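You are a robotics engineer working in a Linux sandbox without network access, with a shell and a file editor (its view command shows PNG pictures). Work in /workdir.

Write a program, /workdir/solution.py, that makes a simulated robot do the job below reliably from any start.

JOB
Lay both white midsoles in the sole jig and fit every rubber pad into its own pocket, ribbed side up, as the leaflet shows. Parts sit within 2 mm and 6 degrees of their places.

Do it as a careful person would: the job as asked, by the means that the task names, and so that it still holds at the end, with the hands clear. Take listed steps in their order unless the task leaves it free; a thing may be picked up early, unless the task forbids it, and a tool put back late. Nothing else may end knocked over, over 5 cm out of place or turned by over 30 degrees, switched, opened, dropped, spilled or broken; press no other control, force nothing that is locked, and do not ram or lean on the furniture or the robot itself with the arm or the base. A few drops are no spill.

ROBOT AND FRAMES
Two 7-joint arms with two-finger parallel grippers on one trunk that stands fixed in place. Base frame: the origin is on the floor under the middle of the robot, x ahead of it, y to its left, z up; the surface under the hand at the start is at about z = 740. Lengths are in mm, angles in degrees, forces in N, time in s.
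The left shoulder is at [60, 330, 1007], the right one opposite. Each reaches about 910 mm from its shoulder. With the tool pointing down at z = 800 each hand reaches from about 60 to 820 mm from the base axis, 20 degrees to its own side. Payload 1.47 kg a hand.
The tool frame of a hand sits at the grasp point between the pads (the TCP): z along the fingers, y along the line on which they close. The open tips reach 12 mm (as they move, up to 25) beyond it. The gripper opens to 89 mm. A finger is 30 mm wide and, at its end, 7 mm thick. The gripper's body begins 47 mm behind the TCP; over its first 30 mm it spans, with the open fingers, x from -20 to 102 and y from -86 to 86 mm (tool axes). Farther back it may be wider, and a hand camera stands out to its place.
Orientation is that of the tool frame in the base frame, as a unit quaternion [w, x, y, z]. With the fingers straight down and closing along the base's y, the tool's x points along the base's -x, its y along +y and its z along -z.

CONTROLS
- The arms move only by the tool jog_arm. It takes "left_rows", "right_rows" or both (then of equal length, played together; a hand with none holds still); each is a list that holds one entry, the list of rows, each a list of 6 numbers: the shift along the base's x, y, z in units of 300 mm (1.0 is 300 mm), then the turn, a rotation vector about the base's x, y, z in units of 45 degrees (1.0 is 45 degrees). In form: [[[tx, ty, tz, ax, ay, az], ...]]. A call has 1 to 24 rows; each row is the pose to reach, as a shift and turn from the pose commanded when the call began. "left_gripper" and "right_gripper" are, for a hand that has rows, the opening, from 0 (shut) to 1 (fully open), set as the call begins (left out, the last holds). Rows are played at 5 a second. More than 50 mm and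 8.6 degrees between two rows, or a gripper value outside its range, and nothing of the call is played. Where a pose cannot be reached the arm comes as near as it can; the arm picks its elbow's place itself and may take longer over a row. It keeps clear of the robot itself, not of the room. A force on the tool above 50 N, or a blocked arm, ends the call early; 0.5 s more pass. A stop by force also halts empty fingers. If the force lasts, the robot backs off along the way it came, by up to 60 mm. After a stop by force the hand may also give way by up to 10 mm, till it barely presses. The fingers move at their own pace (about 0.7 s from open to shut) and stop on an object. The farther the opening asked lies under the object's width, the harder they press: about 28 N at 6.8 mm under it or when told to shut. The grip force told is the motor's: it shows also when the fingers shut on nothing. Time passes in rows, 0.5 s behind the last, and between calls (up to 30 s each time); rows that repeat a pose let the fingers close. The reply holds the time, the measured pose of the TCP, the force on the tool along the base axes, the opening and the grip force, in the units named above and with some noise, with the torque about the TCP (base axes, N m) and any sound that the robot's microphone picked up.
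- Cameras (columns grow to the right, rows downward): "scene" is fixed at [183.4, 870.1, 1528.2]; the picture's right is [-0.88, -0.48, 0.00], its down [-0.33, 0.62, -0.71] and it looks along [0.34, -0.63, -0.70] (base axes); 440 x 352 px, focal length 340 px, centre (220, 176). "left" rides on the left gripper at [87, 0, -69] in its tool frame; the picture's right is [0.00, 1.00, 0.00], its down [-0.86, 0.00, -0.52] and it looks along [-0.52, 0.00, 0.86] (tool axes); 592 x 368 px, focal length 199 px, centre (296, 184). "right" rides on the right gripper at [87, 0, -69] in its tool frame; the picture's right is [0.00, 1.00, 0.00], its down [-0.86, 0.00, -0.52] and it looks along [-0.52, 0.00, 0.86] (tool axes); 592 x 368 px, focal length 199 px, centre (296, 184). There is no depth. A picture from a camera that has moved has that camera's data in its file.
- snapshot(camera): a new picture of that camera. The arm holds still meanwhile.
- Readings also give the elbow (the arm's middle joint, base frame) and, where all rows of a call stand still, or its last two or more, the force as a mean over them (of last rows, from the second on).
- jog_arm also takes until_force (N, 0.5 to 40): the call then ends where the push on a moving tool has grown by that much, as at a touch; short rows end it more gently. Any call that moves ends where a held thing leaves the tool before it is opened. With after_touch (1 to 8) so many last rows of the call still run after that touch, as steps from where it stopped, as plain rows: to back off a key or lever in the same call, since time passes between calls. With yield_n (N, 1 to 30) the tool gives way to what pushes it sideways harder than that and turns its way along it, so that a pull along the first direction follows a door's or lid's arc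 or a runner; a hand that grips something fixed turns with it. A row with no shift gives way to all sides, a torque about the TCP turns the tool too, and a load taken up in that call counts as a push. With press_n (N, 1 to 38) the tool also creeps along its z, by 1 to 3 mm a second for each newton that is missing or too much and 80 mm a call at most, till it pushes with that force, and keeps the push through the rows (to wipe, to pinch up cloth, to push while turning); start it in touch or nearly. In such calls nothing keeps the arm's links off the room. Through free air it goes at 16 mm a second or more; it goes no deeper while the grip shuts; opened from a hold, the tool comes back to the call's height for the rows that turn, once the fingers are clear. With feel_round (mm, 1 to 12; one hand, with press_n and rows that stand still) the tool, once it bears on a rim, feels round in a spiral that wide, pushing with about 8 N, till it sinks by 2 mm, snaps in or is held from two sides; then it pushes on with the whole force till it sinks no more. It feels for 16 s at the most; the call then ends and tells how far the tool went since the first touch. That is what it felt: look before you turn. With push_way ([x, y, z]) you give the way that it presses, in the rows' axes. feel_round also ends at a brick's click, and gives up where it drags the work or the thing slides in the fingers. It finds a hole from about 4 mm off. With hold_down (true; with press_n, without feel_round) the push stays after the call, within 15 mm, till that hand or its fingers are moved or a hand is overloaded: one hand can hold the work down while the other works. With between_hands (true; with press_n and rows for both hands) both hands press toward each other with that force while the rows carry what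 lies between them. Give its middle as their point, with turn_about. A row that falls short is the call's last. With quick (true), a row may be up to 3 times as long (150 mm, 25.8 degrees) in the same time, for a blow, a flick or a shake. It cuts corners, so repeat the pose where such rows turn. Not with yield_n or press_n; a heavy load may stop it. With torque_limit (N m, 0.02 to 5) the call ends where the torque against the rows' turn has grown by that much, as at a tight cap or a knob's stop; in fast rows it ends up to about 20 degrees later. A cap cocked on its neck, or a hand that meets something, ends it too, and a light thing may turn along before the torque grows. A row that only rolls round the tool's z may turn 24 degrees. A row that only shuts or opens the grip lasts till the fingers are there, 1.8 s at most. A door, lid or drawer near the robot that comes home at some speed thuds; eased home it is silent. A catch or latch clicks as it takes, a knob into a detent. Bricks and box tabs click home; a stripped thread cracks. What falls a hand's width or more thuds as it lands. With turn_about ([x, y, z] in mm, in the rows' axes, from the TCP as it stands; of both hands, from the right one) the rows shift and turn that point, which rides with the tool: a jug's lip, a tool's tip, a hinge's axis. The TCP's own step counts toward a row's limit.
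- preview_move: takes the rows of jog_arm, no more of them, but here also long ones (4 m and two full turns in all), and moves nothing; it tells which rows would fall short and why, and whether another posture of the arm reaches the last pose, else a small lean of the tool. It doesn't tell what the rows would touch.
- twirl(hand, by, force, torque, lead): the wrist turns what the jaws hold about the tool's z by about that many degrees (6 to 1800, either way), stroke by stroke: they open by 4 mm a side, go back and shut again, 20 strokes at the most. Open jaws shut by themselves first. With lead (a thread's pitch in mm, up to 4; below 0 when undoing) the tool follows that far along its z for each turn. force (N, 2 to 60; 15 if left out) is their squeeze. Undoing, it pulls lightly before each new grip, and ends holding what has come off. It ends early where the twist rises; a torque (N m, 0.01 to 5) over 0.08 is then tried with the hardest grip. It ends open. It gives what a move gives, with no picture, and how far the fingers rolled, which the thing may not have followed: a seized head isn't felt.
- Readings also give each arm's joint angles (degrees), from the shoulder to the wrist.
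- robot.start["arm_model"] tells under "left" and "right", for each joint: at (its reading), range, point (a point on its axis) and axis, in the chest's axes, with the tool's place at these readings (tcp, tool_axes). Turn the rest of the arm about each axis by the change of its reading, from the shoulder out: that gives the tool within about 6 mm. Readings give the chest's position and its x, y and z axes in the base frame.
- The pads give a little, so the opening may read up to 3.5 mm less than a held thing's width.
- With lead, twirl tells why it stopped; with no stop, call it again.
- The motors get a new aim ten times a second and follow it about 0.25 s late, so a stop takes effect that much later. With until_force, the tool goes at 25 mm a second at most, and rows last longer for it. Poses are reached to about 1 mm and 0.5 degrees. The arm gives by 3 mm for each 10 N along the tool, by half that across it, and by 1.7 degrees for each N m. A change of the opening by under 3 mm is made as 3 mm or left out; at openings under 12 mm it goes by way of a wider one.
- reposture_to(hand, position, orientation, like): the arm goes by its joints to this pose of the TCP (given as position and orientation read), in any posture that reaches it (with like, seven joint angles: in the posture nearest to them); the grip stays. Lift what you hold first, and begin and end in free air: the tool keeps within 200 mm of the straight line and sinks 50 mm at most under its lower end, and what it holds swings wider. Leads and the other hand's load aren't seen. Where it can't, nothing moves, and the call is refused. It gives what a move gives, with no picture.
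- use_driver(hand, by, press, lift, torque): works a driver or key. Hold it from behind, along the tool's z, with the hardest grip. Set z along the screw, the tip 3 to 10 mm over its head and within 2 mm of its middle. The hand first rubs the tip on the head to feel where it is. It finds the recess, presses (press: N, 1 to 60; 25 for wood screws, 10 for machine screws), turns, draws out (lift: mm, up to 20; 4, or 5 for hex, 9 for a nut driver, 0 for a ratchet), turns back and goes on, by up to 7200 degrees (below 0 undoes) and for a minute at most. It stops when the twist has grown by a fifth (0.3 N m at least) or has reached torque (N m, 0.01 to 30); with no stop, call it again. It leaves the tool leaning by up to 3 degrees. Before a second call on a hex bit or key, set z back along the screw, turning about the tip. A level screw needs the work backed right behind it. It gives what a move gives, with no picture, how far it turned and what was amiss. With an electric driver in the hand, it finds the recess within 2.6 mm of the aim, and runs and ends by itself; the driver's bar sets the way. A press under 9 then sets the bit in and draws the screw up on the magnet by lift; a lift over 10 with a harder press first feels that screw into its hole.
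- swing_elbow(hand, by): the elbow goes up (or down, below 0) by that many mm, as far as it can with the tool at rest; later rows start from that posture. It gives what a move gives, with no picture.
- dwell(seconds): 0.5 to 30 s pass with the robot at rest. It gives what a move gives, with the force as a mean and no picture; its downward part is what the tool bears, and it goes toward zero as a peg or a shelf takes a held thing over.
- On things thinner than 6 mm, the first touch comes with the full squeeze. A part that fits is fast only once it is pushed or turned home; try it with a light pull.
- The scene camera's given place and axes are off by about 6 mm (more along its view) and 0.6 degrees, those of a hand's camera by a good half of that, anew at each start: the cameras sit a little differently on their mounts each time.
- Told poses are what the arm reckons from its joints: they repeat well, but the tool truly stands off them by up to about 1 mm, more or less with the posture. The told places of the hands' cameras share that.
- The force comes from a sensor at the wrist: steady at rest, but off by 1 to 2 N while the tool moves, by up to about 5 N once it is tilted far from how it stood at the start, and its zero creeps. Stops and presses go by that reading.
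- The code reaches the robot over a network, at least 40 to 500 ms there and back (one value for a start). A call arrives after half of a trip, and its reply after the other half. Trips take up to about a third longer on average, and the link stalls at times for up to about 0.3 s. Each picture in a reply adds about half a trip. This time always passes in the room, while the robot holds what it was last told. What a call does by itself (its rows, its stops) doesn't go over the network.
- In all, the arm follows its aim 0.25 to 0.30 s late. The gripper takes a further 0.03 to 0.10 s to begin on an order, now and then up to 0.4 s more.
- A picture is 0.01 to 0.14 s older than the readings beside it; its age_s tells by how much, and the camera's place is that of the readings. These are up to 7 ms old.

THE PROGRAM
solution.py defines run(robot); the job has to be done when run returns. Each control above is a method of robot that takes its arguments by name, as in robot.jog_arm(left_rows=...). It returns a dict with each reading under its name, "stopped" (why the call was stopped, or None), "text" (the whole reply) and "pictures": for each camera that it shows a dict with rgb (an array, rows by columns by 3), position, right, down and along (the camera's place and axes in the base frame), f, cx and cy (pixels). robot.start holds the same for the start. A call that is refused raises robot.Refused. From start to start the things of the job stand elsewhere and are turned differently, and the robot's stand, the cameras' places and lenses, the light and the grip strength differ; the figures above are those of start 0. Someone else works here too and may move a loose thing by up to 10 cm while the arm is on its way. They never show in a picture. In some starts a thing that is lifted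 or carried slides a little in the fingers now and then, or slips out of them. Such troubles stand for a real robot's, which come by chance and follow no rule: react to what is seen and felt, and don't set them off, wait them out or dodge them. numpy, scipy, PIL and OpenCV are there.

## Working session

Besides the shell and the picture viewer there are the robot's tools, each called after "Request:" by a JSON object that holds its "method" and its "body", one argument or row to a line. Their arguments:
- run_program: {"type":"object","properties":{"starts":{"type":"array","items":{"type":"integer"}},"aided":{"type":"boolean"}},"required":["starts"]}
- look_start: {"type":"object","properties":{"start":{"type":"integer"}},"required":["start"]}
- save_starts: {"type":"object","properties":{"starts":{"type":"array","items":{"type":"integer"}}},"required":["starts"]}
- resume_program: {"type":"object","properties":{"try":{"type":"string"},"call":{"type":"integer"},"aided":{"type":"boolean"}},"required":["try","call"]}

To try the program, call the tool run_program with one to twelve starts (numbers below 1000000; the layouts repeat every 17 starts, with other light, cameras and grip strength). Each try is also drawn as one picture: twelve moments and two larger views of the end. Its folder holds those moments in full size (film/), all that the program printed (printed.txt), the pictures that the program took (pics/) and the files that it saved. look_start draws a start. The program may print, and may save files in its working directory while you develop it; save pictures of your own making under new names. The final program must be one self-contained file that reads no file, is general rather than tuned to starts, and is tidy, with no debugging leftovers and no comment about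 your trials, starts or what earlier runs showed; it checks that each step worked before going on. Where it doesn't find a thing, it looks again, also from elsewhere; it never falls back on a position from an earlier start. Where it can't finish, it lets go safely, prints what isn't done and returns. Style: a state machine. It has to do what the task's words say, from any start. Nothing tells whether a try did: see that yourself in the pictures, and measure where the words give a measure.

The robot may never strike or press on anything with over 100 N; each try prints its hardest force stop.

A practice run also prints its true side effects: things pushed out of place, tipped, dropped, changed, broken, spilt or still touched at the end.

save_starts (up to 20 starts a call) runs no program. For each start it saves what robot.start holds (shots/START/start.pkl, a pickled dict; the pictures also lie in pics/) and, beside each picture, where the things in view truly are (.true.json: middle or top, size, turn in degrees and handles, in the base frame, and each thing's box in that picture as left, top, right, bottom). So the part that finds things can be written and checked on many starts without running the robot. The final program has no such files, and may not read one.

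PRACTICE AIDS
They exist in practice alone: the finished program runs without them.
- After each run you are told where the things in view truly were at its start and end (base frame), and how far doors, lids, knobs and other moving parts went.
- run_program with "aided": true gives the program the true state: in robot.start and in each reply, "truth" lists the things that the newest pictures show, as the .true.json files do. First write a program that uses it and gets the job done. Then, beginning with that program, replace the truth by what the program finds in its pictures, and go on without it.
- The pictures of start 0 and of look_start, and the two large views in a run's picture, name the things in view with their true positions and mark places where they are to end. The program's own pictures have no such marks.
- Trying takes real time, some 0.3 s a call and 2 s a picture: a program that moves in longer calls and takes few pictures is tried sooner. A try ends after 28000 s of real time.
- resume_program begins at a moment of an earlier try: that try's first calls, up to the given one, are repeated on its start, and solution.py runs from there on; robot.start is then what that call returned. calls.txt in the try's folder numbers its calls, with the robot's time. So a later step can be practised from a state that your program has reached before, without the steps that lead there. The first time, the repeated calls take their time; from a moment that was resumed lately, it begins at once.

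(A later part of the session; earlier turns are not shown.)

View /workdir/m1.png

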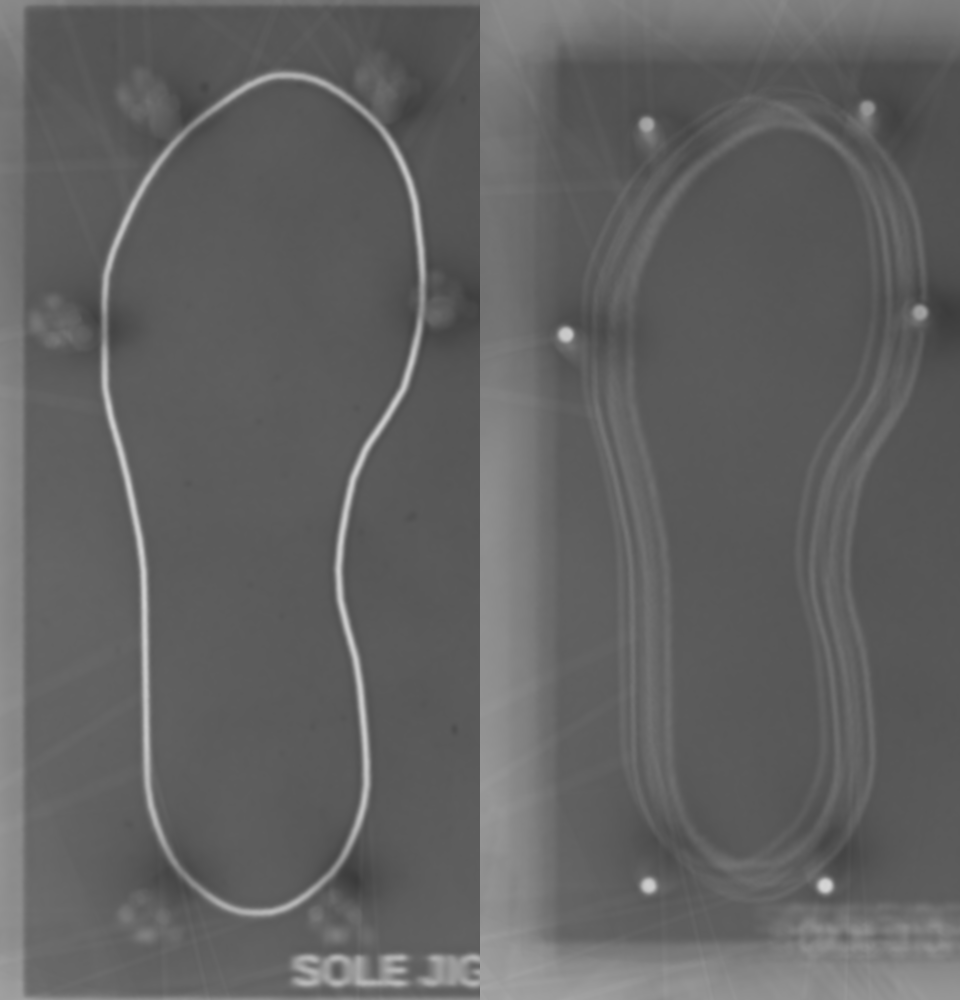

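```bash
cd /workdir && ls && wc -l src/*.py dbg.py && cat src/a_model.py
```

```text
avg.py
ba1.py
build.py
colstat.py
core.py
dbg.py
dev.py
exp_rec.py
geo.py
jig_outline.pkl
lg.py
lib0.py
lib1.py
m1.png
m2.png
mounts.pkl
pad_avg.pkl
pics
pins.npy
pockets.pkl
polys.py
runs
shots
sole_avg.npy
solution.py
src
start0
t0.py
t1.py
t10.py
t11.py
t12.py
t13.py
t14.py
t15.py
t16.py
t17.py
t18.py
t19.py
t2.py
t20.py
t21.py
t3.py
t4.py
t5.py
t6.py
t7.py
t8.py
t9.py
tab.py
v0.png
v1.png
v2.png
v3.png
v4.png
v5.png
v6.png
v7.png
v8.png
v9.py
viz.py
  245 src/a_model.py
  173 src/b_vision.py
  180 src/c_arm.py
  130 src/d_room.py
  151 src/e_find.py
  119 src/f_plan.py
  531 src/g_job.py
   72 dbg.py
 1601 total
"""Lays both midsoles in the sole jig and fits the twelve rubber pads, in the leaflet's order.

Lengths are in mm, angles in degrees. The place of a thing is [x, y, z of its foot, yaw, tilt about x, tilt about y].
"""
from collections import Counter, namedtuple
from copy import copy
from functools import lru_cache
from itertools import product

import cv2
import numpy as np
from scipy.ndimage import gaussian_filter1d
from scipy.optimize import least_squares
from scipy.spatial.transform import Rotation

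# ---------------------------------------------------------------- the parts

# Seen from above with the toe toward +y; side -1 is the mirror image. Polygons run clockwise.
SOLE = [(4.7, 104.8), (14.7, 102.9), (23.3, 97.4), (30.4, 90.1), (35.3, 81.2), (38.1, 71.4), (39.3, 61.2),
        (39.8, 51.0), (38.8, 40.9), (36.4, 31.0), (32.3, 21.7), (26.7, 13.1), (22.5, 3.8), (20.3, -6.2),
        (18.9, -16.3), (19.3, -26.5), (21.7, -36.4), (23.9, -46.3), (24.9, -56.5), (25.7, -66.7), (25.2, -76.9),
        (22.0, -86.6), (16.6, -95.2), (8.8, -101.8), (-0.9, -104.9), (-10.8, -102.6), (-18.9, -96.4),
        (-24.7, -88.0), (-28.1, -78.4), (-29.3, -68.3), (-29.4, -58.1), (-29.6, -47.9), (-29.7, -37.6),
        (-29.9, -27.4), (-30.3, -17.2), (-31.9, -7.2), (-33.9, 2.8), (-36.4, 12.7), (-38.9, 22.6), (-39.8, 32.8),
        (-39.8, 43.0), (-39.4, 53.2), (-36.8, 63.0), (-32.6, 72.4), (-27.5, 81.2), (-21.1, 89.2), (-13.3, 95.7),
        (-4.9, 101.6)]
POCKETS = {
    'arch': [(-16.12, -41.43), (-22.16, 3.51), (10.72, 3.5), (4.66, -41.37)],
    'heel': [(-9.89, -98.91), (-20.07, -89.35), (-23.66, -71.84), (-22.62, -52.44), (19.23, -52.45),
             (20.18, -71.82), (16.63, -89.36), (6.47, -99.02)],
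    'outer': [(-31.05, 11.21), (-34.96, 26.84), (-35.16, 39.15), (-3.29, 46.93), (-3.25, 18.14)],
    'inner': [(0.88, 19.21), (0.8, 48.11), (34.72, 56.49), (34.05, 41.78), (29.35, 26.34)],
    'toe': [(-29.48, 66.64), (-23.24, 79.29), (-15.99, 87.81), (2.92, 100.08), (8.8, 99.92), (16.58, 96.49),
            (26.33, 87.93), (29.67, 81.21)],
    'flex': [(-35.05, 43.19), (-34.84, 53.26), (-32.25, 61.83), (31.49, 77.7), (34.55, 60.54)]}
GROOVE_AT = {'arch': -2.15, 'heel': -58.45, 'outer': 38.4, 'inner': 46.95, 'toe': 93.15, 'flex': 69.85}
GROOVE_PITCH = 6.0
# Colour as a share of the table's.
COLOURS = {'arch': (0.25, 0.39, 0.71), 'heel': (0.21, 0.21, 0.21), 'outer': (0.52, 0.525, 0.545),
           'inner': (0.97, 0.49, 0.21), 'toe': (0.72, 0.25, 0.23), 'flex': (0.23, 0.52, 0.51)}
# The grip (x, y, line of closing) with which the fingers have room at the part's seat.
SEAT_GRIPS = {'sole': (-4.0, -17.0, 0), 'arch': (-5.7, -19.0, 90), 'heel': (-1.7, -75.7, 90),
              'outer': (-18.3, 29.0, 103.9), 'inner': (16.8, 37.7, 103.9), 'toe': (4.0, 86.5, 103.9),
              'flex': (-0.3, 60.5, 103.9)}
ORDER = ('sole', 'arch', 'heel', 'outer', 'inner', 'toe', 'flex')
JIG_SIZE, JIG_HEIGHT, JIG_BED, PIN_HEIGHT = (230.0, 250.0), 12.0, (-54.24, 1.62), 14.0
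SOLE_HEIGHT, POCKET_DEPTH, PAD_HEIGHT, RIB_HEIGHT, PAD_PLAY, PAD_CORNER = 18.0, 5.0, 10.0, 1.2, 0.55, 1.8
LEAFLET_WIDTH, LEAFLET_DEPTH, LEAFLET_HEIGHT, LEAFLET_LEAN = 420.0, 193.0, 265.0, 63.0
LEAFLET_PATCHES = [[(-92, 35), (-65, 131), (43, 113), (18, 15)], [(79, 15), (79, 120), (174, 120), (174, 15)],
                   [(-190, 168), (-175, 231), (-102, 220), (-119, 156)]]
RED, GREEN, BLUE, GREY = *np.eye(3), np.full(3, 1 / 3)
SIDES, ALIKE = (1, -1), ('arch', 'heel')


def heading(angle):
    return np.array([np.cos(np.radians(angle)), np.sin(np.radians(angle))])


def bearing(vector):
    return np.degrees(np.arctan2(vector[1], vector[0]))


def wrap(angle):
    return (angle + 180) % 360 - 180


def turned(points, angle):
    c, s = heading(angle)
    return np.asarray(points, float) @ np.array([[c, s], [-s, c]])


def at_height(points, z):
    return np.column_stack([points, np.broadcast_to(z, len(points))])


def rotation(vector):
    return cv2.Rodrigues(np.radians(np.array(vector, float)))[0]


def attitude(place):
    return rotation((0, 0, place[3])) @ rotation((place[4], place[5], 0))


def to_world(place, points):
    return np.asarray(points, float) @ attitude(place).T + place[:3]


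def place_from(origin, axes):
    *_, z, w = Rotation.from_matrix(axes).as_quat()
    yaw = wrap(2 * bearing((w, z)))
    return np.r_[origin, yaw, Rotation.from_matrix(rotation((0, 0, -yaw)) @ axes).as_rotvec(degrees=True)[:2]]


def flat_place(xy, z, yaw):
    return np.array([xy[0], xy[1], z, yaw, 0.0, 0.0])


def shifted(place, xy, z):
    """The level place at xy and z in the frame of another."""
    return flat_place(place[:2] + turned(xy, place[3]), place[2] + z, place[3])


def apart(place, other):
    """The level distance and the turn between two places."""
    return np.linalg.norm(place[:2] - other[:2]), abs(wrap(place[3] - other[3]))


def box(half_x, half_y):
    return np.array([(-half_x, -half_y), (-half_x, half_y), (half_x, half_y), (half_x, -half_y)], float)


def mirrored(polygon, side):
    return (np.array(polygon, float) * (side, 1))[::side]


def side_normals(polygon):
    along = np.roll(polygon, -1, 0) - polygon
    return along[:, ::-1] * (-1, 1) / np.linalg.norm(along, axis=1)[:, None]


def grown(polygon, by):
    after = side_normals(polygon)
    before = np.roll(after, 1, 0)
    return polygon + by * (before + after) / (1 + (before * after).sum(1))[:, None]


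def rounded(polygon, radius):
    after = side_normals(polygon)
    points = []
    for centre, first, last in zip(grown(polygon, -radius), np.roll(after, 1, 0), after):
        sweep = wrap(bearing(last) - bearing(first))
        steps = np.linspace(0, sweep, 2 + int(abs(sweep) / 25))
        points += [centre + radius * heading(bearing(first) + step) for step in steps]
    return np.array(points)


def along_outline(polygon, spacing, corner_gap=0.0):
    """Evenly spaced points on a polygon, and their outward normals."""
    ends = np.r_[0, np.cumsum(np.linalg.norm(np.roll(polygon, -1, 0) - polygon, axis=1))]
    way = np.arange(spacing / 2, ends[-1], spacing)
    edge = np.searchsorted(ends, way) - 1
    keep = np.minimum(way - ends[edge], ends[edge + 1] - way) >= corner_gap
    closed = np.vstack([polygon, polygon[:1]])
    points = np.column_stack([np.interp(way, ends, closed[:, k]) for k in (0, 1)])
    return points[keep], side_normals(polygon)[edge[keep]]


def depth_inside(polygon, points):
    """How far each point lies inside the polygon (negative outside)."""
    contour = np.asarray(polygon, np.float32)
    return np.array([cv2.pointPolygonTest(contour, (float(x), float(y)), True) for x, y in points])


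def gap_outside(polygon, points):
    """How far each point keeps off the convex hull of a polygon, at least (negative inside)."""
    hull = cv2.convexHull(np.asarray(polygon, np.float32), clockwise=True)[:, 0].astype(float)
    normals = side_normals(hull)
    return (points[:, :2] @ normals.T - (hull * normals).sum(1)).max(1)


# An edge to be looked for in a picture. look: 'rise' or 'fall' of brightness along the normals, or a 'light' or
# 'dark' line. Where a wall faces the camera, the edge shows at the height `foot`.
Edge = namedtuple('Edge', 'points normals z foot channel look')
Grip = namedtuple('Grip', 'point line width skew')


class Shape:
    """One kind of part, in its own frame: what it looks like and how it is held."""

    def __init__(self, kind, side):
        self.kind, self.side = kind, side
        self.seat = np.zeros(2)
        {'jig': self._jig, 'plate': self._plate, 'sole': self._sole}.get(kind, self._pad)()
        self.radius = np.linalg.norm(self.outline, axis=1).max()

    def _plate(self):
        """The jig as it shows once midsoles cover the lines on it."""
        self.outline, self.height = box(JIG_SIZE[0] / 2, JIG_SIZE[1] / 2), JIG_HEIGHT
        self.rim = Edge(*along_outline(self.outline, 3, 5), JIG_HEIGHT, 0, RED, 'rise')
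        self.edges, self.shades = [self.rim], [(self.outline, -0.5)]

    def _jig(self):
        self._plate()
        self.beds = {side: mirrored(np.add(SOLE, JIG_BED), side) for side in SIDES}
        self.lines = {side: Edge(*along_outline(bed, 2.5), JIG_HEIGHT, JIG_HEIGHT, RED, 'light')
                      for side, bed in self.beds.items()}
        self.edges += self.lines.values()
        self.shades += [(grown(bed, by), by / 1.8) for bed in self.beds.values() for by in (0.9, -0.9)]

    def _sole(self):
        self.outline, self.height = mirrored(SOLE, self.side), SOLE_HEIGHT
        self.seat = np.multiply(JIG_BED, (self.side, 1))
        self.pockets = {kind: mirrored(pocket, self.side) for kind, pocket in POCKETS.items()}
        self.rim = Edge(*along_outline(self.outline, 2.5), SOLE_HEIGHT, SOLE_HEIGHT, BLUE, 'fall')
        self.lips = {kind: Edge(*along_outline(pocket, 2, 1.5), SOLE_HEIGHT, SOLE_HEIGHT, BLUE, 'rise')
                     for kind, pocket in self.pockets.items()}
        self.edges = [self.rim, *self.lips.values()]
        self.shades = [(self.outline, 0.4), *((pocket, -0.2) for pocket in self.pockets.values())]
        self.grips = [self._seat_grip(np.zeros(2))]

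    def _pad(self):
        pocket = mirrored(POCKETS[self.kind], self.side)
        self.seat = (pocket.min(0) + pocket.max(0)) / 2
        self.outline, self.height = rounded(grown(pocket - self.seat, -PAD_PLAY), PAD_CORNER), PAD_HEIGHT
        colour = np.array(COLOURS[self.kind])
        dim, self.vivid = np.eye(3)[[colour.argmin(), colour.argmax()]] if np.ptp(colour) > 0.1 else (1.5 * GREY, GREY)
        self.against_table = dim - 0.5 * self.vivid
        rows = (GROOVE_AT[self.kind] - self.seat[1]) % GROOVE_PITCH + GROOVE_PITCH * np.arange(-5, 5)
        points = np.array(list(product(np.arange(-36.0, 36.0), rows)))
        between_ribs = np.minimum(*[depth_inside(self.outline, points + (0, dy)) for dy in (-2, 2)]) > 1.3
        grooves = points[between_ribs]
        shoulder = PAD_HEIGHT - RIB_HEIGHT
        self.rim = Edge(*along_outline(self.outline, 0.8), shoulder, 0, self.against_table, 'rise')
        middle = PAD_HEIGHT - RIB_HEIGHT / 2
        self.ribs = Edge(grooves, np.tile([0.0, 1.0], (len(grooves), 1)), middle, middle, self.vivid, 'dark')
        self.edges = [self.rim]  # the ribs do not show to a camera that looks along them at a slant
        self.shades = [(point + box(0.5, 0.9), -1.0) for point in grooves]
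        self.grips = [self._seat_grip(self.seat), *(grip for grip in map(self._free_grip, range(0, 180, 6)) if grip.skew < 27)]

    def _seat_grip(self, origin):
        x, y, line = SEAT_GRIPS[self.kind]
        point, line = np.array([x * self.side, y]) - origin, line * self.side
        local = turned(along_outline(self.outline, 0.5)[0] - point, -line)
        across = local[np.abs(local[:, 1]) < 15, 0]
        return Grip(point + heading(line) * (across.min() + across.max()) / 2, line, np.ptp(across), 0.0)

    def _free_grip(self, line):
        """The grip along this line; skew is how far the spots that the jaws meet are from facing each other."""
        across, along = turned(along_outline(self.outline, 0.5)[0], -line).T
        spots = along[across < across.min() + 0.8], along[across > across.max() - 0.8]
        begin, end = max(spot.min() for spot in spots), min(spot.max() for spot in spots)
        point = turned([(across.min() + across.max()) / 2, (begin + end) / 2], line)
        return Grip(point, line, np.ptp(across), max(0.0, bearing((np.ptp(across), begin - end))))

    def footprint(self, place):
        return place[:2] + turned(self.outline, place[3])

    def solid(self, place, foot=0.0):
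        return to_world(place, np.vstack([at_height(self.outline, foot), at_height(self.outline, self.height)]))


@lru_cache(maxsize=None)
def shape_of(kind, side=1):
    return Shape(kind, side)
```

```bash
cd /workdir && cat src/b_vision.py src/c_arm.py
```

```text
# ---------------------------------------------------------------- seeing

Fit = namedtuple('Fit', 'place quality count misfit')
# Points of a model, the pixels where they were found, the pixel normals, how clear each is, pixels per mm, polarity.
Trace = namedtuple('Trace', 'points pixels across weight scale rise')


def fill(mask, polygon, value):
    cv2.fillPoly(mask, [np.round(np.clip(polygon, -2e4, 2e4) * 16).astype(np.int32)], value, cv2.LINE_8, 4)


def blur(image, sigma):
    return cv2.GaussianBlur(image, (0, 0), sigma)


class Sheet:
    """A level square raster in the base frame; columns run along x, rows along y."""

    def __init__(self, centre, half, z, cell):
        self.cell, self.z, self.size = cell, z, 2 * int(half / cell) + 1
        self.origin = np.asarray(centre[:2], float) - cell * (self.size // 2)

    def points(self):
        x, y = np.meshgrid(*(start + self.cell * np.arange(self.size) for start in self.origin))
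        return np.dstack([x, y, np.full_like(x, self.z)])

    def cells(self, xy):
        return (np.asarray(xy) - self.origin) / self.cell

    def xy(self, column, row):
        return self.origin + self.cell * np.array([column, row], float)


class View:
    """A picture with its camera, corrected for how the camera sits on its mount."""

    def __init__(self, picture, told, mount):
        self.rgb = picture['rgb'].astype(np.float32)
        self.free = np.ones(self.rgb.shape[:2], np.uint8)
        self.focal, self.middle = picture['f'], np.array([picture['cx'], picture['cy']]) - 0.5
        self.told = told
        self.eye, self.axes = self.camera(mount)

    def camera(self, mount):
        eye, axes = self.told
        return eye + mount[:3] @ axes, rotation(mount[3:]) @ axes

    def local(self, points):
        return (points - self.eye) @ self.axes.T

    def project(self, points):
        local = self.local(points)
        return self.middle + self.focal * local[..., :2] / np.maximum(local[..., 2:], 1.0)

    def hide(self, solid, margin=2):
        """Marks what a convex solid covers as not to be used."""
        hull = cv2.convexHull(self.project(solid).astype(np.float32))[:, 0]
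        cover = np.zeros_like(self.free)
        fill(cover, hull, 1)
        self.free = self.free & (cv2.dilate(cover, np.ones((2 * margin + 1,) * 2, np.uint8)) == 0)

    def sample(self, pixels):
        grid = np.clip(pixels, -9, 9999).astype(np.float32)
        values = cv2.remap(self.rgb, grid, None, cv2.INTER_CUBIC, borderMode=cv2.BORDER_REPLICATE)
        return np.maximum(values, 1.0), cv2.remap(self.free, grid, None, cv2.INTER_NEAREST) > 0

    def from_above(self, sheet, slant=62):
        """The picture laid onto a level sheet, and where it is valid."""
        points = sheet.points()
        values, valid = self.sample(self.project(points))
        steep = np.linalg.norm(points[..., :2] - self.eye[:2], axis=2) < (self.eye[2] - sheet.z) * np.tan(np.radians(slant))
        return values, valid & steep

    def trace(self, edges, place, reach):
        """Looks for edges within reach of where they should be."""
        return Trace(*map(np.concatenate, zip(*(self._trace(edge, place, reach) for edge in edges))))

    def _trace(self, edge, place, reach):
        normals = at_height(edge.normals, 0) @ attitude(place).T
        facing = ((self.eye - to_world(place, at_height(edge.points, edge.z))) * normals).sum(1) > 0
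        points = at_height(edge.points, np.where(facing, edge.foot, edge.z))
        world = to_world(place, points)
        pixels = self.project(world)
        tangent = self.project(world + np.cross(attitude(place)[:, 2], normals) * 0.2) - pixels
        across = tangent[:, ::-1] * (1, -1) / (np.linalg.norm(tangent, axis=1)[:, None] + 1e-9)
        scale = ((self.project(world + normals * 0.2) - pixels) * across).sum(1) / 0.2
        across, scale = across * np.sign(scale)[:, None], np.abs(scale)
        limit = np.clip(reach * scale, 1.2, 20)
        steps = np.arange(-np.ceil(limit.max()) - 4, np.ceil(limit.max()) + 4.1, 0.25)
        colours, valid = self.sample(pixels[:, None] + steps[:, None] * across[:, None])
        values = colours @ edge.channel / colours.mean((1, 2))[:, None]
        rise = np.full(len(points), {'rise': 1.0, 'fall': -1.0}.get(edge.look, 0.0))
        if rise.any():
            answer = gaussian_filter1d(values, 3.0, order=1) * 8 * rise[:, None]
        else:
            sigma = 4 * np.clip(0.6 * np.median(scale), 0.8, 2)
            answer = gaussian_filter1d(values, sigma, order=2) * sigma ** 2 * (2 if edge.look == 'dark' else -2)
        spread = np.abs(steps) / limit[:, None]
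        best = np.where(spread <= 1, answer * (1 - 0.4 * spread ** 2), -9).argmax(1)
        before, peak, after = (answer[np.arange(len(best)), best + k] for k in (-1, 0, 1))
        offset = steps[best] + 0.25 * np.clip((after - before) / (2 * np.maximum(2 * peak - before - after, 1e-9)), -1, 1)
        seen = (valid | (np.abs(steps) > np.minimum(limit, 3)[:, None] + 1)).all(1) & valid[np.arange(len(best)), best]
        weight = np.clip((peak - 0.015) / 0.05, 0, 1)
        return [part[seen] for part in (points, pixels + offset[:, None] * across, across, weight, scale, rise)]


def fit_edges(views, edges, start, spread, reaches, turn=0.0):
    """Moves a model from start until its edges meet those in the pictures.

    spread is the doubt in each number of the place, with x and y turned by `turn`. Blur makes dark things look a
    little larger or smaller; that swell, in pixels, is found along with the place.
    """
    ways = np.diag(np.maximum([*spread, 0.4], 1e-4))
    ways[:2, :2] = turned(ways[:2, :2], turn)
    first, steps = np.r_[start, 0.0], np.zeros(7)

    def gaps(found, at):
        return np.concatenate([((view.project(to_world(at[:6], trace.points)) - trace.pixels) * trace.across).sum(1)
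                               + at[6] * trace.rise for view, trace in zip(views, found)])

    for reach in (*reaches, None):
        guess = first + steps @ ways
        found = [view.trace(edges, guess[:6], reach or 2.2) for view in views]
        weight, scale = np.concatenate([(trace.weight, trace.scale) for trace in found], 1)
        if weight.sum() < 12:
            return Fit(guess[:6], 0.0, len(weight), 9.0)
        for _ in range(3 if reach else 0):
            guess = first + steps @ ways
            gap = gaps(found, guess)
            slope = np.column_stack([(gaps(found, guess + 0.01 * way) - gap) / 0.01 for way in ways])
            trust = weight / (1 + (gap / np.maximum(0.3 * reach * scale, 0.4)) ** 2) * 100 / weight.sum()
            steps = steps - np.linalg.solve(slope.T @ (slope * trust[:, None]) + np.eye(7), slope.T @ (trust * gap) + steps)
    gap = np.abs(gaps(found, guess)) / np.maximum(scale, 1.3)
    return Fit(guess[:6], float(np.mean((gap < 0.6) & (weight > 0.3))), len(gap),
               float(np.average(np.minimum(gap, 1.2) ** 2, weights=weight)))


def band_pass(image, valid, fine, coarse):
    mask = valid.astype(np.float32)
    return mask * (blur(image * mask, fine) / (blur(mask, fine) + 1e-6)
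                   - blur(image * mask, coarse) / (blur(mask, coarse) + 1e-6))


@lru_cache(maxsize=None)
def pattern(shape, cell, coarse):
    """How a part looks from above after band_pass, and the area that counts; drawn four times finer."""
    sheet = Sheet((0, 0), shape.radius + 4 * coarse, 0, cell / 4)
    image, area = np.zeros((2, sheet.size, sheet.size), np.float32)
    for polygon, shade in shape.shades:
        fill(image, sheet.cells(polygon), shade)
    fill(area, sheet.cells(shape.outline), 1)
    area = cv2.dilate(area, cv2.getStructuringElement(cv2.MORPH_ELLIPSE, (2 * int(1.2 * coarse / sheet.cell) + 1,) * 2))
    return (blur(image, 3.5) - blur(image, coarse / sheet.cell)) * area, area


def match(image, valid, shape, sheet, yaws, coarse):
    """Slides and turns a part's pattern over an image on the sheet: (score, place) for each yaw, the best first."""
    image = np.clip(band_pass(image.astype(np.float32), valid, 0.7, coarse / sheet.cell), -0.25, 0.25)
    fine, area = pattern(shape, sheet.cell, coarse)
    half = int((shape.radius + 1.5 * coarse) / sheet.cell)
    results = []
    for yaw in yaws:
        c, s = 4 * heading(yaw)
        warp = np.array([[c, s, len(fine) // 2 - half * (c + s)], [-s, c, len(fine) // 2 - half * (c - s)]])
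        kernel, support = (cv2.warpAffine(part, warp, (2 * half + 1,) * 2, flags=cv2.INTER_LINEAR | cv2.WARP_INVERSE_MAP)
                           for part in (fine, area))
        energy = cv2.filter2D(image ** 2 + 1e-4, -1, support, borderType=cv2.BORDER_CONSTANT)
        score = cv2.filter2D(image, -1, kernel, borderType=cv2.BORDER_CONSTANT)
        score /= np.sqrt(np.maximum(energy, 1e-4 * support.sum()) * (kernel ** 2).sum())
        _, best, _, cell = cv2.minMaxLoc(score)
        results.append((best, flat_place(sheet.xy(*cell), sheet.z - shape.height, yaw)))
    return sorted(results, key=lambda result: -result[0])

# ---------------------------------------------------------------- the arms

FULL_OPENING = 88.9
SHOULDER, WRIST_BACK, WRIST_OUT, STRETCH = np.array([60.0, 330.0, 1007.0]), 247.0, 76.0, 640.0
POINTING_DOWN = np.diag([-1.0, 1.0, -1.0])


def tip_length(opening):
    """How far the finger tips reach beyond the TCP."""
    return float(np.interp(opening, (0, 12.9, 26.9, 39.9, 52.8, 70.7, 88.9), (24.4, 25.1, 24.9, 24.3, 22.5, 18.4, 12.2)))


def block(xs, ys, zs):
    return np.array(list(product(xs, ys, zs)), float)


def finger_solids(opening):
    """The fingers and their levers as convex solids in the tool frame."""
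    tip, face = tip_length(opening), opening / 2
    solids = [block((-15, 15), (face, face + 7), (tip, tip - 12)),
              block((-15, 15), (face, face + 12.5), (tip - 11, tip - 44)),
              np.vstack([block((-16, 16), (face + 4, face + 24), (tip - 34, tip - 50)),
                         block((-16, 16), (5, min(face + 51, 86)), (-47, -62))])]
    return solids + [solid * (1, -1, 1) for solid in solids]


FINGER_FACE = block(np.arange(-15, 15.1), (0,), np.arange(-12, 0.1, 0.5))
PALM = block((-26, 26), (-55, 55), (-47, -90))
HAND_BULK = np.vstack([block((-26, 0, 26), (-55, -20, 20, 55), (-47, -68)),
                       block((-38, 0, 38), (-55, -20, 20, 55), (-90, -120, -150)),
                       block((60, 85, 110), (-13, 13), (-63, -97)), block((-58,), (-20, 20), (-80, -117)),
                       block((-42, 0, 42), (-42, 0, 42), (-180, -215, -250, -290))])


class Pose(namedtuple('Pose', 'xyz yaw lean')):
    """A tool pose. At yaw 0 the camera rides on the robot's side; lean is the way and angle the tips swing out."""

    @property
    def axes(self):
        return rotation((self.lean[1], -self.lean[0], 0)) @ rotation((0, 0, self.yaw)) @ POINTING_DOWN

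    def moved(self, x=0.0, y=0.0, z=0.0):
        return self._replace(xyz=self.xyz + (x, y, z))

    def at_z(self, z):
        return self.moved(z=z - self.xyz[2])

    def world(self, points):
        return np.asarray(points, float) @ self.axes.T + self.xyz

    def toward(self, other, share):
        return Pose(*(a + (b - a) * share for a, b in zip(self, other)))

    def gap_to(self, other):
        return float(np.abs(np.hstack(self) - np.hstack(other)).max())

    def steps_to(self, other, stride, turn):
        angle = abs(other.yaw - self.yaw) + np.linalg.norm(other.lean - self.lean)
        count = int(max(1, np.ceil(np.linalg.norm(other.xyz - self.xyz) / stride), np.ceil(angle / turn)))
        return [self.toward(other, (k + 1) / count) for k in range(count)]

    def overhang(self, opening):
        """How far the lowest corner of the fingers lies under the TCP."""
        return self.xyz[2] - self.world(np.vstack(finger_solids(opening)[::3]))[:, 2].min()


def upright(xyz, yaw):
    return Pose(np.array(xyz, float), float(yaw), np.zeros(2))


def pose_from(xyz, axes, near_yaw):
    lean = np.degrees(np.arctan2(np.linalg.norm(axes[:2, 2]), -axes[2, 2])) * heading(bearing(axes[:, 2]))
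    yaw = -bearing(Pose(xyz, 0.0, lean).axes.T @ axes[:, 0])
    return Pose(xyz, near_yaw + wrap(yaw - near_yaw), lean)


class Arm:
    def __init__(self, robot, name):
        self.robot, self.name, self.side = robot, name, 1 if name == 'left' else -1
        self.shoulder = SHOULDER * (1, self.side, 1)
        self.reply, self.mount = robot.start, np.zeros(6)
        turn = self.side * (self.read('joint angles')[6] + 180)
        self.aim = upright(self.read('position'), self.outward(self.read('position')) + turn)
        self.aim = self.pose
        camera = robot.start['pictures'][name]
        axes = Rotation.from_matrix([camera['right'], camera['down'], camera['along']]).as_matrix()
        self.eye, self.lens = (camera['position'] - self.aim.xyz) @ self.aim.axes, axes @ self.aim.axes

    def read(self, what):
        return np.array(self.reply[f'{self.name}_{what}'], float)

    @property
    def opening(self):
        return float(self.read('gripper_width'))

    @property
    def pose(self):
        axes = Rotation.from_quat(np.roll(self.read('orientation'), -1)).as_matrix()
        return pose_from(self.read('position'), axes, self.aim.yaw)

    def outward(self, xy):
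        return bearing(np.asarray(xy[:2]) - self.shoulder[:2])

    def unwound(self, pose):
        """The same pose, with its yaw counted within the range of the wrist."""
        out = self.outward(pose.xyz)
        return pose._replace(yaw=out + self.side * (self.side * (pose.yaw - out) % 360))

    def slack(self, pose):
        """How much farther the arm could stretch, and how much farther the wrist could turn."""
        along = pose.axes[:, 2]
        wrist = pose.xyz - WRIST_BACK * along - self.shoulder
        axial = wrist @ along
        radial = np.linalg.norm(wrist - axial * along) - WRIST_OUT
        out = self.outward(pose.xyz)
        turn = self.side * (pose.yaw - out)
        sideways = abs(pose.lean @ heading(out + 90))
        return min(STRETCH - np.hypot(axial, radial), radial - 130), min(turn, 360 - turn) - 12 - sideways

    def reaches(self, pose):
        return min(self.slack(pose)) >= 0

    def play(self, poses, opening=None, **options):
        """Runs through the poses; returns why it stopped early, if it did."""
        for first in range(0, len(poses), 20):
            part, back = poses[first:first + 20], self.aim.axes.T
            rows = [np.r_[(pose.xyz - self.aim.xyz) / 300,
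                          Rotation.from_matrix(pose.axes @ back).as_rotvec(degrees=True) / 45].tolist() for pose in part]
            if opening is not None:
                options[f'{self.name}_gripper'] = float(np.clip(opening / FULL_OPENING, 0, 1))
            self.reply = self.robot.jog_arm(**{f'{self.name}_rows': [rows]}, **options)
            self.aim = part[-1]
            stopped = self.reply['stopped']
            if stopped or 'press_n' in options or self.pose.gap_to(self.aim) > 4:
                self.aim = self.pose
                return stopped or 'not there'
        return None

    def move(self, *goals, opening=None, stride=40):
        poses = []
        for begin, goal in zip((self.aim, *goals), goals):
            poses += begin.steps_to(goal, stride, 8)
        return self.play(poses + poses[-1:], opening)

    def set_opening(self, opening):
        self.play([self.aim] * 3, opening)

    def touch(self, goal, force):
        """Goes toward the goal until the tool meets something; tells whether it did."""
        return self.play(self.aim.steps_to(goal, 1.5, 8), until_force=force) is not None

    @property
    def swivel(self):
        """How far the elbow stands to the side of its upright posture."""
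        return abs((self.read('elbow') - self.shoulder)[:2] @ heading(self.outward(self.aim.xyz) + 90))

    @property
    def wound_up(self):
        return abs(self.read('joint angles')[2]) > 85

    def raise_elbow(self):
        self.reply = self.robot.swing_elbow(hand=self.name, by=300)
        self.aim = self.pose

    def reposture(self):
        """Takes up the upright posture anew; the tool swings about on the way."""
        out = self.outward(self.aim.xyz)
        like = [-self.side * out, 5, 0, 115, 0, 60, self.side * (self.aim.yaw - out) - 180]
        self.reply = self.robot.reposture_to(hand=self.name, position=self.read('position').tolist(),
                                             orientation=self.read('orientation').tolist(), like=[float(a) for a in like])
        self.aim = self.unwound(self.pose)

    def look(self):
        picture, pose = self.robot.snapshot(camera=self.name)['pictures'][self.name], self.pose
        view = View(picture, (pose.world(self.eye), self.lens @ pose.axes.T), self.mount)
        for solid in (*finger_solids(self.opening), PALM):
            view.hide(pose.world(solid), 1 if self.mount.any() else 7)
        return view
```

```bash
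cd /workdir && cat src/d_room.py src/e_find.py
```

```text
# ---------------------------------------------------------------- the room and ways through it

CRUISE = 46.0  # above the table: clears the jig with soles and pads in it
NO_LOAD = np.zeros((0, 3))


class Thing:
    """A loose part. Until a pad has been seen from near, only its kind and rough position are known."""

    def __init__(self, kind, place, score=1.0, side=None):
        self.kind, self.place, self.score, self.side = kind, place, score, side
        self.failed_grips = Counter()

    @property
    def shape(self):
        return shape_of(self.kind, self.side or 1)

    @property
    def footprint(self):
        if self.side is None:
            return self.place[:2] + self.shape.radius * np.array([heading(-a) for a in range(0, 360, 30)])
        return self.shape.footprint(self.place)


class Room:
    """What is known of the table and the things on it."""

    def __init__(self):
        self.table, self.jig, self.leaflet = 740.0, None, None
        self.loose, self.soles, self.fitted, self.blocked_spots = [], {}, set(), []

    def open_sides(self, kind):
        return [side for side in SIDES if (kind, side) not in self.fitted]

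    def seat(self, kind, side):
        """The place where a part belongs."""
        if kind == 'sole':
            return shifted(self.jig, shape_of(kind, side).seat, JIG_HEIGHT)
        return shifted(self.soles[side], shape_of(kind, side).seat, SOLE_HEIGHT - POCKET_DEPTH)

    def hide_fitted(self, view, kinds, but=None):
        for kind, side in self.fitted - {but}:
            if kind in kinds:
                view.hide(shape_of(kind, side).solid(self.seat(kind, side), 0 if kind == 'sole' else POCKET_DEPTH), 1)

    def obstacles(self, but):
        """Outlines and heights of all that lies on the table."""
        jig = shape_of('jig')
        found = [(thing.footprint, thing.place[2] + thing.shape.height) for thing in self.loose if thing is not but]
        found += [(self.jig[:2] + turned(grown(bed, 7), self.jig[3]), self.table + 35) for bed in jig.beds.values()]
        return [*found, (jig.footprint(self.jig), self.table + JIG_HEIGHT)]

    def finger_gap(self, pose, opening, but):
        """How much room the fingers have beside them."""
        tip, face = tip_length(opening), opening / 2
        finger = np.vstack([block(range(-15, 16, 6), (face, face + 7), tip - np.array([0, 4, 8])),
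                            block(range(-15, 16, 6), (face, face + 12.5), tip - np.array([11, 20, 30, 40]))])
        points = pose.world(np.vstack([finger, finger * (1, -1, 1)]))
        return min(gap_outside(outline, points[points[:, 2] < top + 2]).min(initial=99.0)
                   for outline, top in self.obstacles(but))

    def free_spots(self, radius, but):
        """Spots around the jig with bare table within that radius."""
        spots = np.array(list(product(np.arange(300.0, 760, 20), self.jig[1] + np.arange(-340.0, 341, 20))))
        outlines = [outline for outline, _ in self.obstacles(but)] + [xy + box(30, 30) for xy in self.blocked_spots]
        if self.leaflet is not None:
            outlines.append(self.leaflet_solid()[:, :2])
        return spots[np.min([gap_outside(outline, spots) for outline in outlines], 0) > radius]

    def leaflet_solid(self):
        ridge = LEAFLET_HEIGHT / np.tan(np.radians(LEAFLET_LEAN))
        ends = (-LEAFLET_WIDTH / 2, LEAFLET_WIDTH / 2)
        return to_world(self.leaflet, np.vstack([block(ends, (0, LEAFLET_DEPTH), (0,)),
                                                 block(ends, (ridge,), (LEAFLET_HEIGHT,))]))

    def leaflet_gap(self, points):
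        if self.leaflet is None:
            return np.inf
        x, y, z = ((points - self.leaflet[:3]) @ attitude(self.leaflet)).T
        c, s = heading(LEAFLET_LEAN)
        return np.max([z * c - y * s, np.abs(x) - LEAFLET_WIDTH / 2, z - LEAFLET_HEIGHT, y - LEAFLET_DEPTH], 0).min()

    def clear(self, pose, opening, load=NO_LOAD, margin=10.0):
        """Whether the hand and its load keep off the leaflet, and the hand's body above all that lies on the table."""
        bulk = pose.world(HAND_BULK)
        rest = pose.world(np.vstack([*finger_solids(opening), load]))
        over_jig = self.jig is None or np.linalg.norm(bulk[:, :2] - self.jig[:2], axis=1) < 200
        return ((bulk[:, 2] > self.table + np.where(over_jig, 42, 28)).all()
                and self.leaflet_gap(np.vstack([bulk, rest])) > margin)

    def lifted(self, pose, opening, load=NO_LOAD):
        lowest = min(pose.xyz[2] - pose.overhang(opening), pose.world(load)[:, 2].min(initial=np.inf))
        return pose.moved(z=max(0.0, self.table + CRUISE - lowest))

    def route(self, arm, goal, opening, load=NO_LOAD):
        """A way up, across and down to the goal, drawn back toward the robot where the leaflet is in the way."""
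        first, last = (self.lifted(pose, opening, load) for pose in (arm.aim, goal))
        ways = []
        for back in (0, 50, 100, 170, 250):
            limit = max(max(first.xyz[0], last.xyz[0]) - back, min(first.xyz[0], last.xyz[0]) - back / 2, 400)
            corners = [first, *(pose.moved(x=min(0, limit - pose.xyz[0])) for pose in (first, last)), last]
            across = [self.lifted(pose, opening, load) for a, b in zip(corners, corners[1:])
                      if a.gap_to(b) > 0.01 for pose in a.steps_to(b, 35, 7.5)]
            if all(self.clear(pose, opening, load, 6) for pose in across):
                ways.append([first, *across, goal])
                if all(min(arm.slack(pose)) > -8 for pose in across):
                    return ways[-1]
        return ways[0] if ways else None

    def sight(self, arm, target, height, ahead, yaws=None):
        """The pose from which the hand's camera has the target best in view, and what speaks against it."""
        out = heading(arm.outward(target))
        if yaws is None:
            yaws = arm.outward(target) + arm.side * np.arange(30, 331, 30)
        best = None, np.inf
        for lean, back, yaw in product((0, 16, 32, 44), (0, 30, 60, 100, 150), yaws):
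            cost = back + 1.2 * lean + 0.06 * abs(yaw - arm.aim.yaw)
            if cost >= best[1]:
                continue
            pose = Pose(np.zeros(3), yaw, lean * out)
            eye = target + np.r_[-ahead * heading(yaw) - back * out, height]
            pose = self.lifted(pose.moved(*(eye - pose.world(arm.eye))), FULL_OPENING / 2)
            right, down, along = arm.lens @ ((target - pose.world(arm.eye)) @ pose.axes)
            in_view = abs(right) < 0.9 * along and -0.72 * along < down < 0.15 * along
            line = np.linspace(pose.world(arm.eye), target, 12)
            if in_view and arm.reaches(pose) and self.clear(pose, FULL_OPENING, margin=14) and self.leaflet_gap(line) > 4:
                best = pose, cost
        return best


# ---------------------------------------------------------------- finding things

def find_leaflet(views, table):
    """The middle of the leaflet's front edge, found by the dark pictures on its sheet."""
    sheet = np.array(list(product(np.arange(-200.0, 201, 13), np.arange(8.0, 240, 11))))
    ink = np.max([depth_inside(patch, sheet) for patch in LEAFLET_PATCHES], 0).clip(-3, 3)
    c, s = heading(LEAFLET_LEAN)
    model = np.column_stack([sheet[:, 0], sheet[:, 1] * c, sheet[:, 1] * s])

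    def scores(view, corners, yaw):
        points = at_height(corners, table)[:, None] + model @ rotation((0, 0, yaw)).T
        colours, valid = view.sample(view.project(points))
        count = valid.sum(1, keepdims=True) + 1e-6
        a, b = ((part - (part * valid).sum(1, keepdims=True) / count) * valid for part in (-np.log(colours[..., 0]), ink))
        return (a * b).sum(1) / np.sqrt(((a * a).sum(1) + 1) * ((b * b).sum(1) + 1)) * np.sqrt(count[:, 0] / len(ink))

    centre, score = np.array([790.0, 0.0, -90.0]), 0.0
    for spans, steps in (((170, 400, 30), (20, 20, 6)), ((24, 24, 6), (6, 6, 2)), ((6, 6, 2), (1.5, 1.5, 0.5))):
        xs, ys, yaws = (np.arange(c - span, c + span + 0.1, step) for c, span, step in zip(centre, spans, steps))
        corners = np.array(list(product(xs, ys)))
        table_of_scores = np.array([np.sort([scores(view, corners, yaw) for view in views], 0)[-2:].mean(0) for yaw in yaws])
        turn, corner = np.unravel_index(table_of_scores.argmax(), table_of_scores.shape)
        centre, score = np.r_[corners[corner], yaws[turn]], table_of_scores.max()
    return flat_place(centre, table, centre[2]), score


def sheet_before(view, z, cell, half=420):
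    """The stretch of table that a camera has well in view."""
    return Sheet(view.eye[:2] + 0.5 * view.axes[2, :2] * (view.eye[2] - z), half, z, cell)


def find_part(view, shape, sheet, yaws):
    """The best fit of the jig or of a midsole on a sheet."""
    colours, valid = view.from_above(sheet)
    channel, coarse, reaches = (BLUE, 5.0, (4, 2.5, 1.5)) if shape.kind == 'sole' else (RED, 7.0, (9, 5, 3, 2))
    place = match(np.log(colours @ channel), valid, shape, sheet, yaws, coarse)[0][1]
    return fit_edges([view], shape.edges, place, (8, 8, 4, 4, 0.6, 0.6), reaches)


def share_of_table(view, sheet, taken=()):
    """Each cell's colour as a share of the colour of the bare table around it, and where that is known."""
    colours, valid = view.from_above(sheet)
    bare = valid.astype(np.uint8)
    for outline in taken:
        fill(bare, sheet.cells(grown(outline, 5)), 0)
    small = (sheet.size // 4,) * 2
    logs, bare = (cv2.resize(part, small, interpolation=cv2.INTER_AREA) for part in (np.log(colours), bare.astype(np.float32)))
    weight = bare = (bare > 0.99).astype(np.float32)
    typical = np.median(logs[bare >= bare.max()], 0)
    for sigma in (50, 35, 22):
        sigma /= 4 * sheet.cell
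        table = (blur(logs * weight[..., None], sigma) + 1e-3 * typical) / (blur(weight, sigma)[..., None] + 1e-3)
        gap = logs - table
        weight = bare * (0.01 + ((gap.mean(2) > -0.12) & (np.ptp(gap, axis=2) < 0.2))).astype(np.float32)
    return colours / np.exp(cv2.resize(table, (sheet.size,) * 2)), valid


def colour_cells(share, kind):
    """Where the colour is that of this kind of pad."""
    def split(colour):
        return np.log(colour.mean(-1)), colour / colour.mean(-1, keepdims=True)

    (light, tint), (own_light, own_tint) = split(share), split(np.array(COLOURS[kind]))
    off = np.linalg.norm(tint - own_tint, axis=-1)
    if kind == 'outer':
        return (off < 0.1) & (np.abs(light - own_light + 0.04) < 0.28)
    if kind == 'heel':
        return (off < 0.2) & (light < own_light + 0.45)
    rival = np.min([np.linalg.norm(tint - split(np.array(other))[1], axis=-1) for other in COLOURS.values()], 0)
    return (off < 0.36) & (off <= rival) & (np.abs(light - own_light) < 0.7)


def pad_blobs(view, sheet, taken, kinds=COLOURS):
    """Patches of a pad's colour and size: (kind, xy, score)."""
    share, valid = share_of_table(view, sheet, taken)
    share = blur(share, 1.8 / sheet.cell)
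    bare = (np.abs(np.log(share)).max(2) < 0.33) & valid
    blobs = []
    for kind in kinds:
        cells = cv2.morphologyEx((colour_cells(share, kind) & valid).astype(np.uint8), cv2.MORPH_OPEN, np.ones((4, 4)))
        count, labels, stats, middles = cv2.connectedComponentsWithStats(cells)
        area = cv2.contourArea(shape_of(kind).outline.astype(np.float32)) / sheet.cell ** 2
        for label in range(1, count):
            size = np.log(stats[label, cv2.CC_STAT_AREA] / area) - 0.1
            if abs(size) < 0.9:
                away = cv2.distanceTransform((labels != label).astype(np.uint8), cv2.DIST_L2, 3) * sheet.cell
                alone = bare[(away > 7) & (away < 14)].mean()
                blobs.append((kind, sheet.xy(*middles[label]), np.exp(-size ** 2) * (0.2 + 0.8 * alone ** 2)))
    return blobs


def gather_pads(blobs, table):
    """Joins the sightings from several views. What truly lies on the table is seen at one spot from everywhere."""
    things = []
    for kind, xy, score in sorted(blobs, key=lambda blob: -blob[2]):
        same = [thing for thing in things if thing.kind == kind and np.linalg.norm(thing.place[:2] - xy) < 22]
        if same:
            gap = xy - same[0].place[:2]
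            score *= np.exp(-(gap @ gap) / 20 ** 2)
            same[0].place[:2] += gap * score / (same[0].score + score)
            same[0].score += score
        else:
            things.append(Thing(kind, flat_place(xy, table, 0), score))
    return things


def rib_direction(grooves, offsets):
    """The yaw (up to half a turn) of the ribs around the middle of a sheet, and how strongly they show."""
    window = np.exp(-(offsets ** 2).sum(2) / (2 * 9.0 ** 2))
    shade = ((grooves - np.average(grooves, weights=window)) * window / window.sum()).ravel()
    yaws = np.arange(0.0, 180, 2)
    phases = offsets.reshape(-1, 2) @ np.array([heading(yaw + 90) for yaw in yaws]).T / GROOVE_PITCH
    strength = np.abs(shade @ np.exp(2j * np.pi * phases))
    return yaws[strength.argmax()], strength.max()


def identify_pad(view, kind, near, z):
    """Which of the pair lies there, and how: the readings (side, fit), the best first, and how its ribs show."""
    sheet = Sheet(near, shape_of(kind).radius + 12, z + PAD_HEIGHT, 0.7)
    colours, valid = view.from_above(sheet)
    image = blur(np.log(colours @ shape_of(kind).vivid), 0.7).astype(np.float32)
    grooves = valid * (image - cv2.morphologyEx(image, cv2.MORPH_CLOSE, cv2.getStructuringElement(cv2.MORPH_ELLIPSE, (7, 7))))
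    yaw, ribs = rib_direction(grooves, sheet.points()[..., :2] - near)
    readings = []
    for side in SIDES if kind not in ALIKE else (1,):
        shape = shape_of(kind, side)
        for _, place in match(grooves, valid, shape, sheet, (yaw, yaw - 180), 3.0):
            fits = [fit_edges([view], [shape.rim, shape.ribs], shifted(place, (along, 0), 0), (3, 3, 0, 4, 0, 0),
                              (2, 1.5, 1)) for along in (-2, 0, 2)]
            readings.append((side, min(fits, key=lambda fit: fit.misfit)))
    return sorted(readings, key=lambda reading: reading[1].misfit), ribs


def calibrate_mount(views, places, table):
    """How a camera sits on its mount, from pictures of the jig taken with the wrist turned different ways.

    Returns the mount, the jig's place and the typical gap in pixels that is left.
    """
    shape, views = shape_of('jig'), [copy(view) for view in views]
    traces = [view.trace(shape.lines.values(), place, 1.5) for view, place in zip(views, places)]

    def gaps(guess):
        jig, parts = flat_place(guess[6:], table, guess[8]), []
        for view, (points, pixels, across, weight, *_) in zip(views, traces):
            view.eye, view.axes = view.camera(guess[:6])
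            parts.append(((view.project(to_world(jig, points)) - pixels) * across).sum(1) * np.sqrt(weight))
        return np.concatenate([*parts, guess[:6] / (2, 2, 4, 0.4, 0.4, 0.4)])

    result = least_squares(gaps, np.r_[np.zeros(6), places[0][:2], places[0][3]], loss='soft_l1', f_scale=0.7)
    return result.x[:6], flat_place(result.x[6:], table, result.x[8]), float(np.median(np.abs(result.fun)))
```

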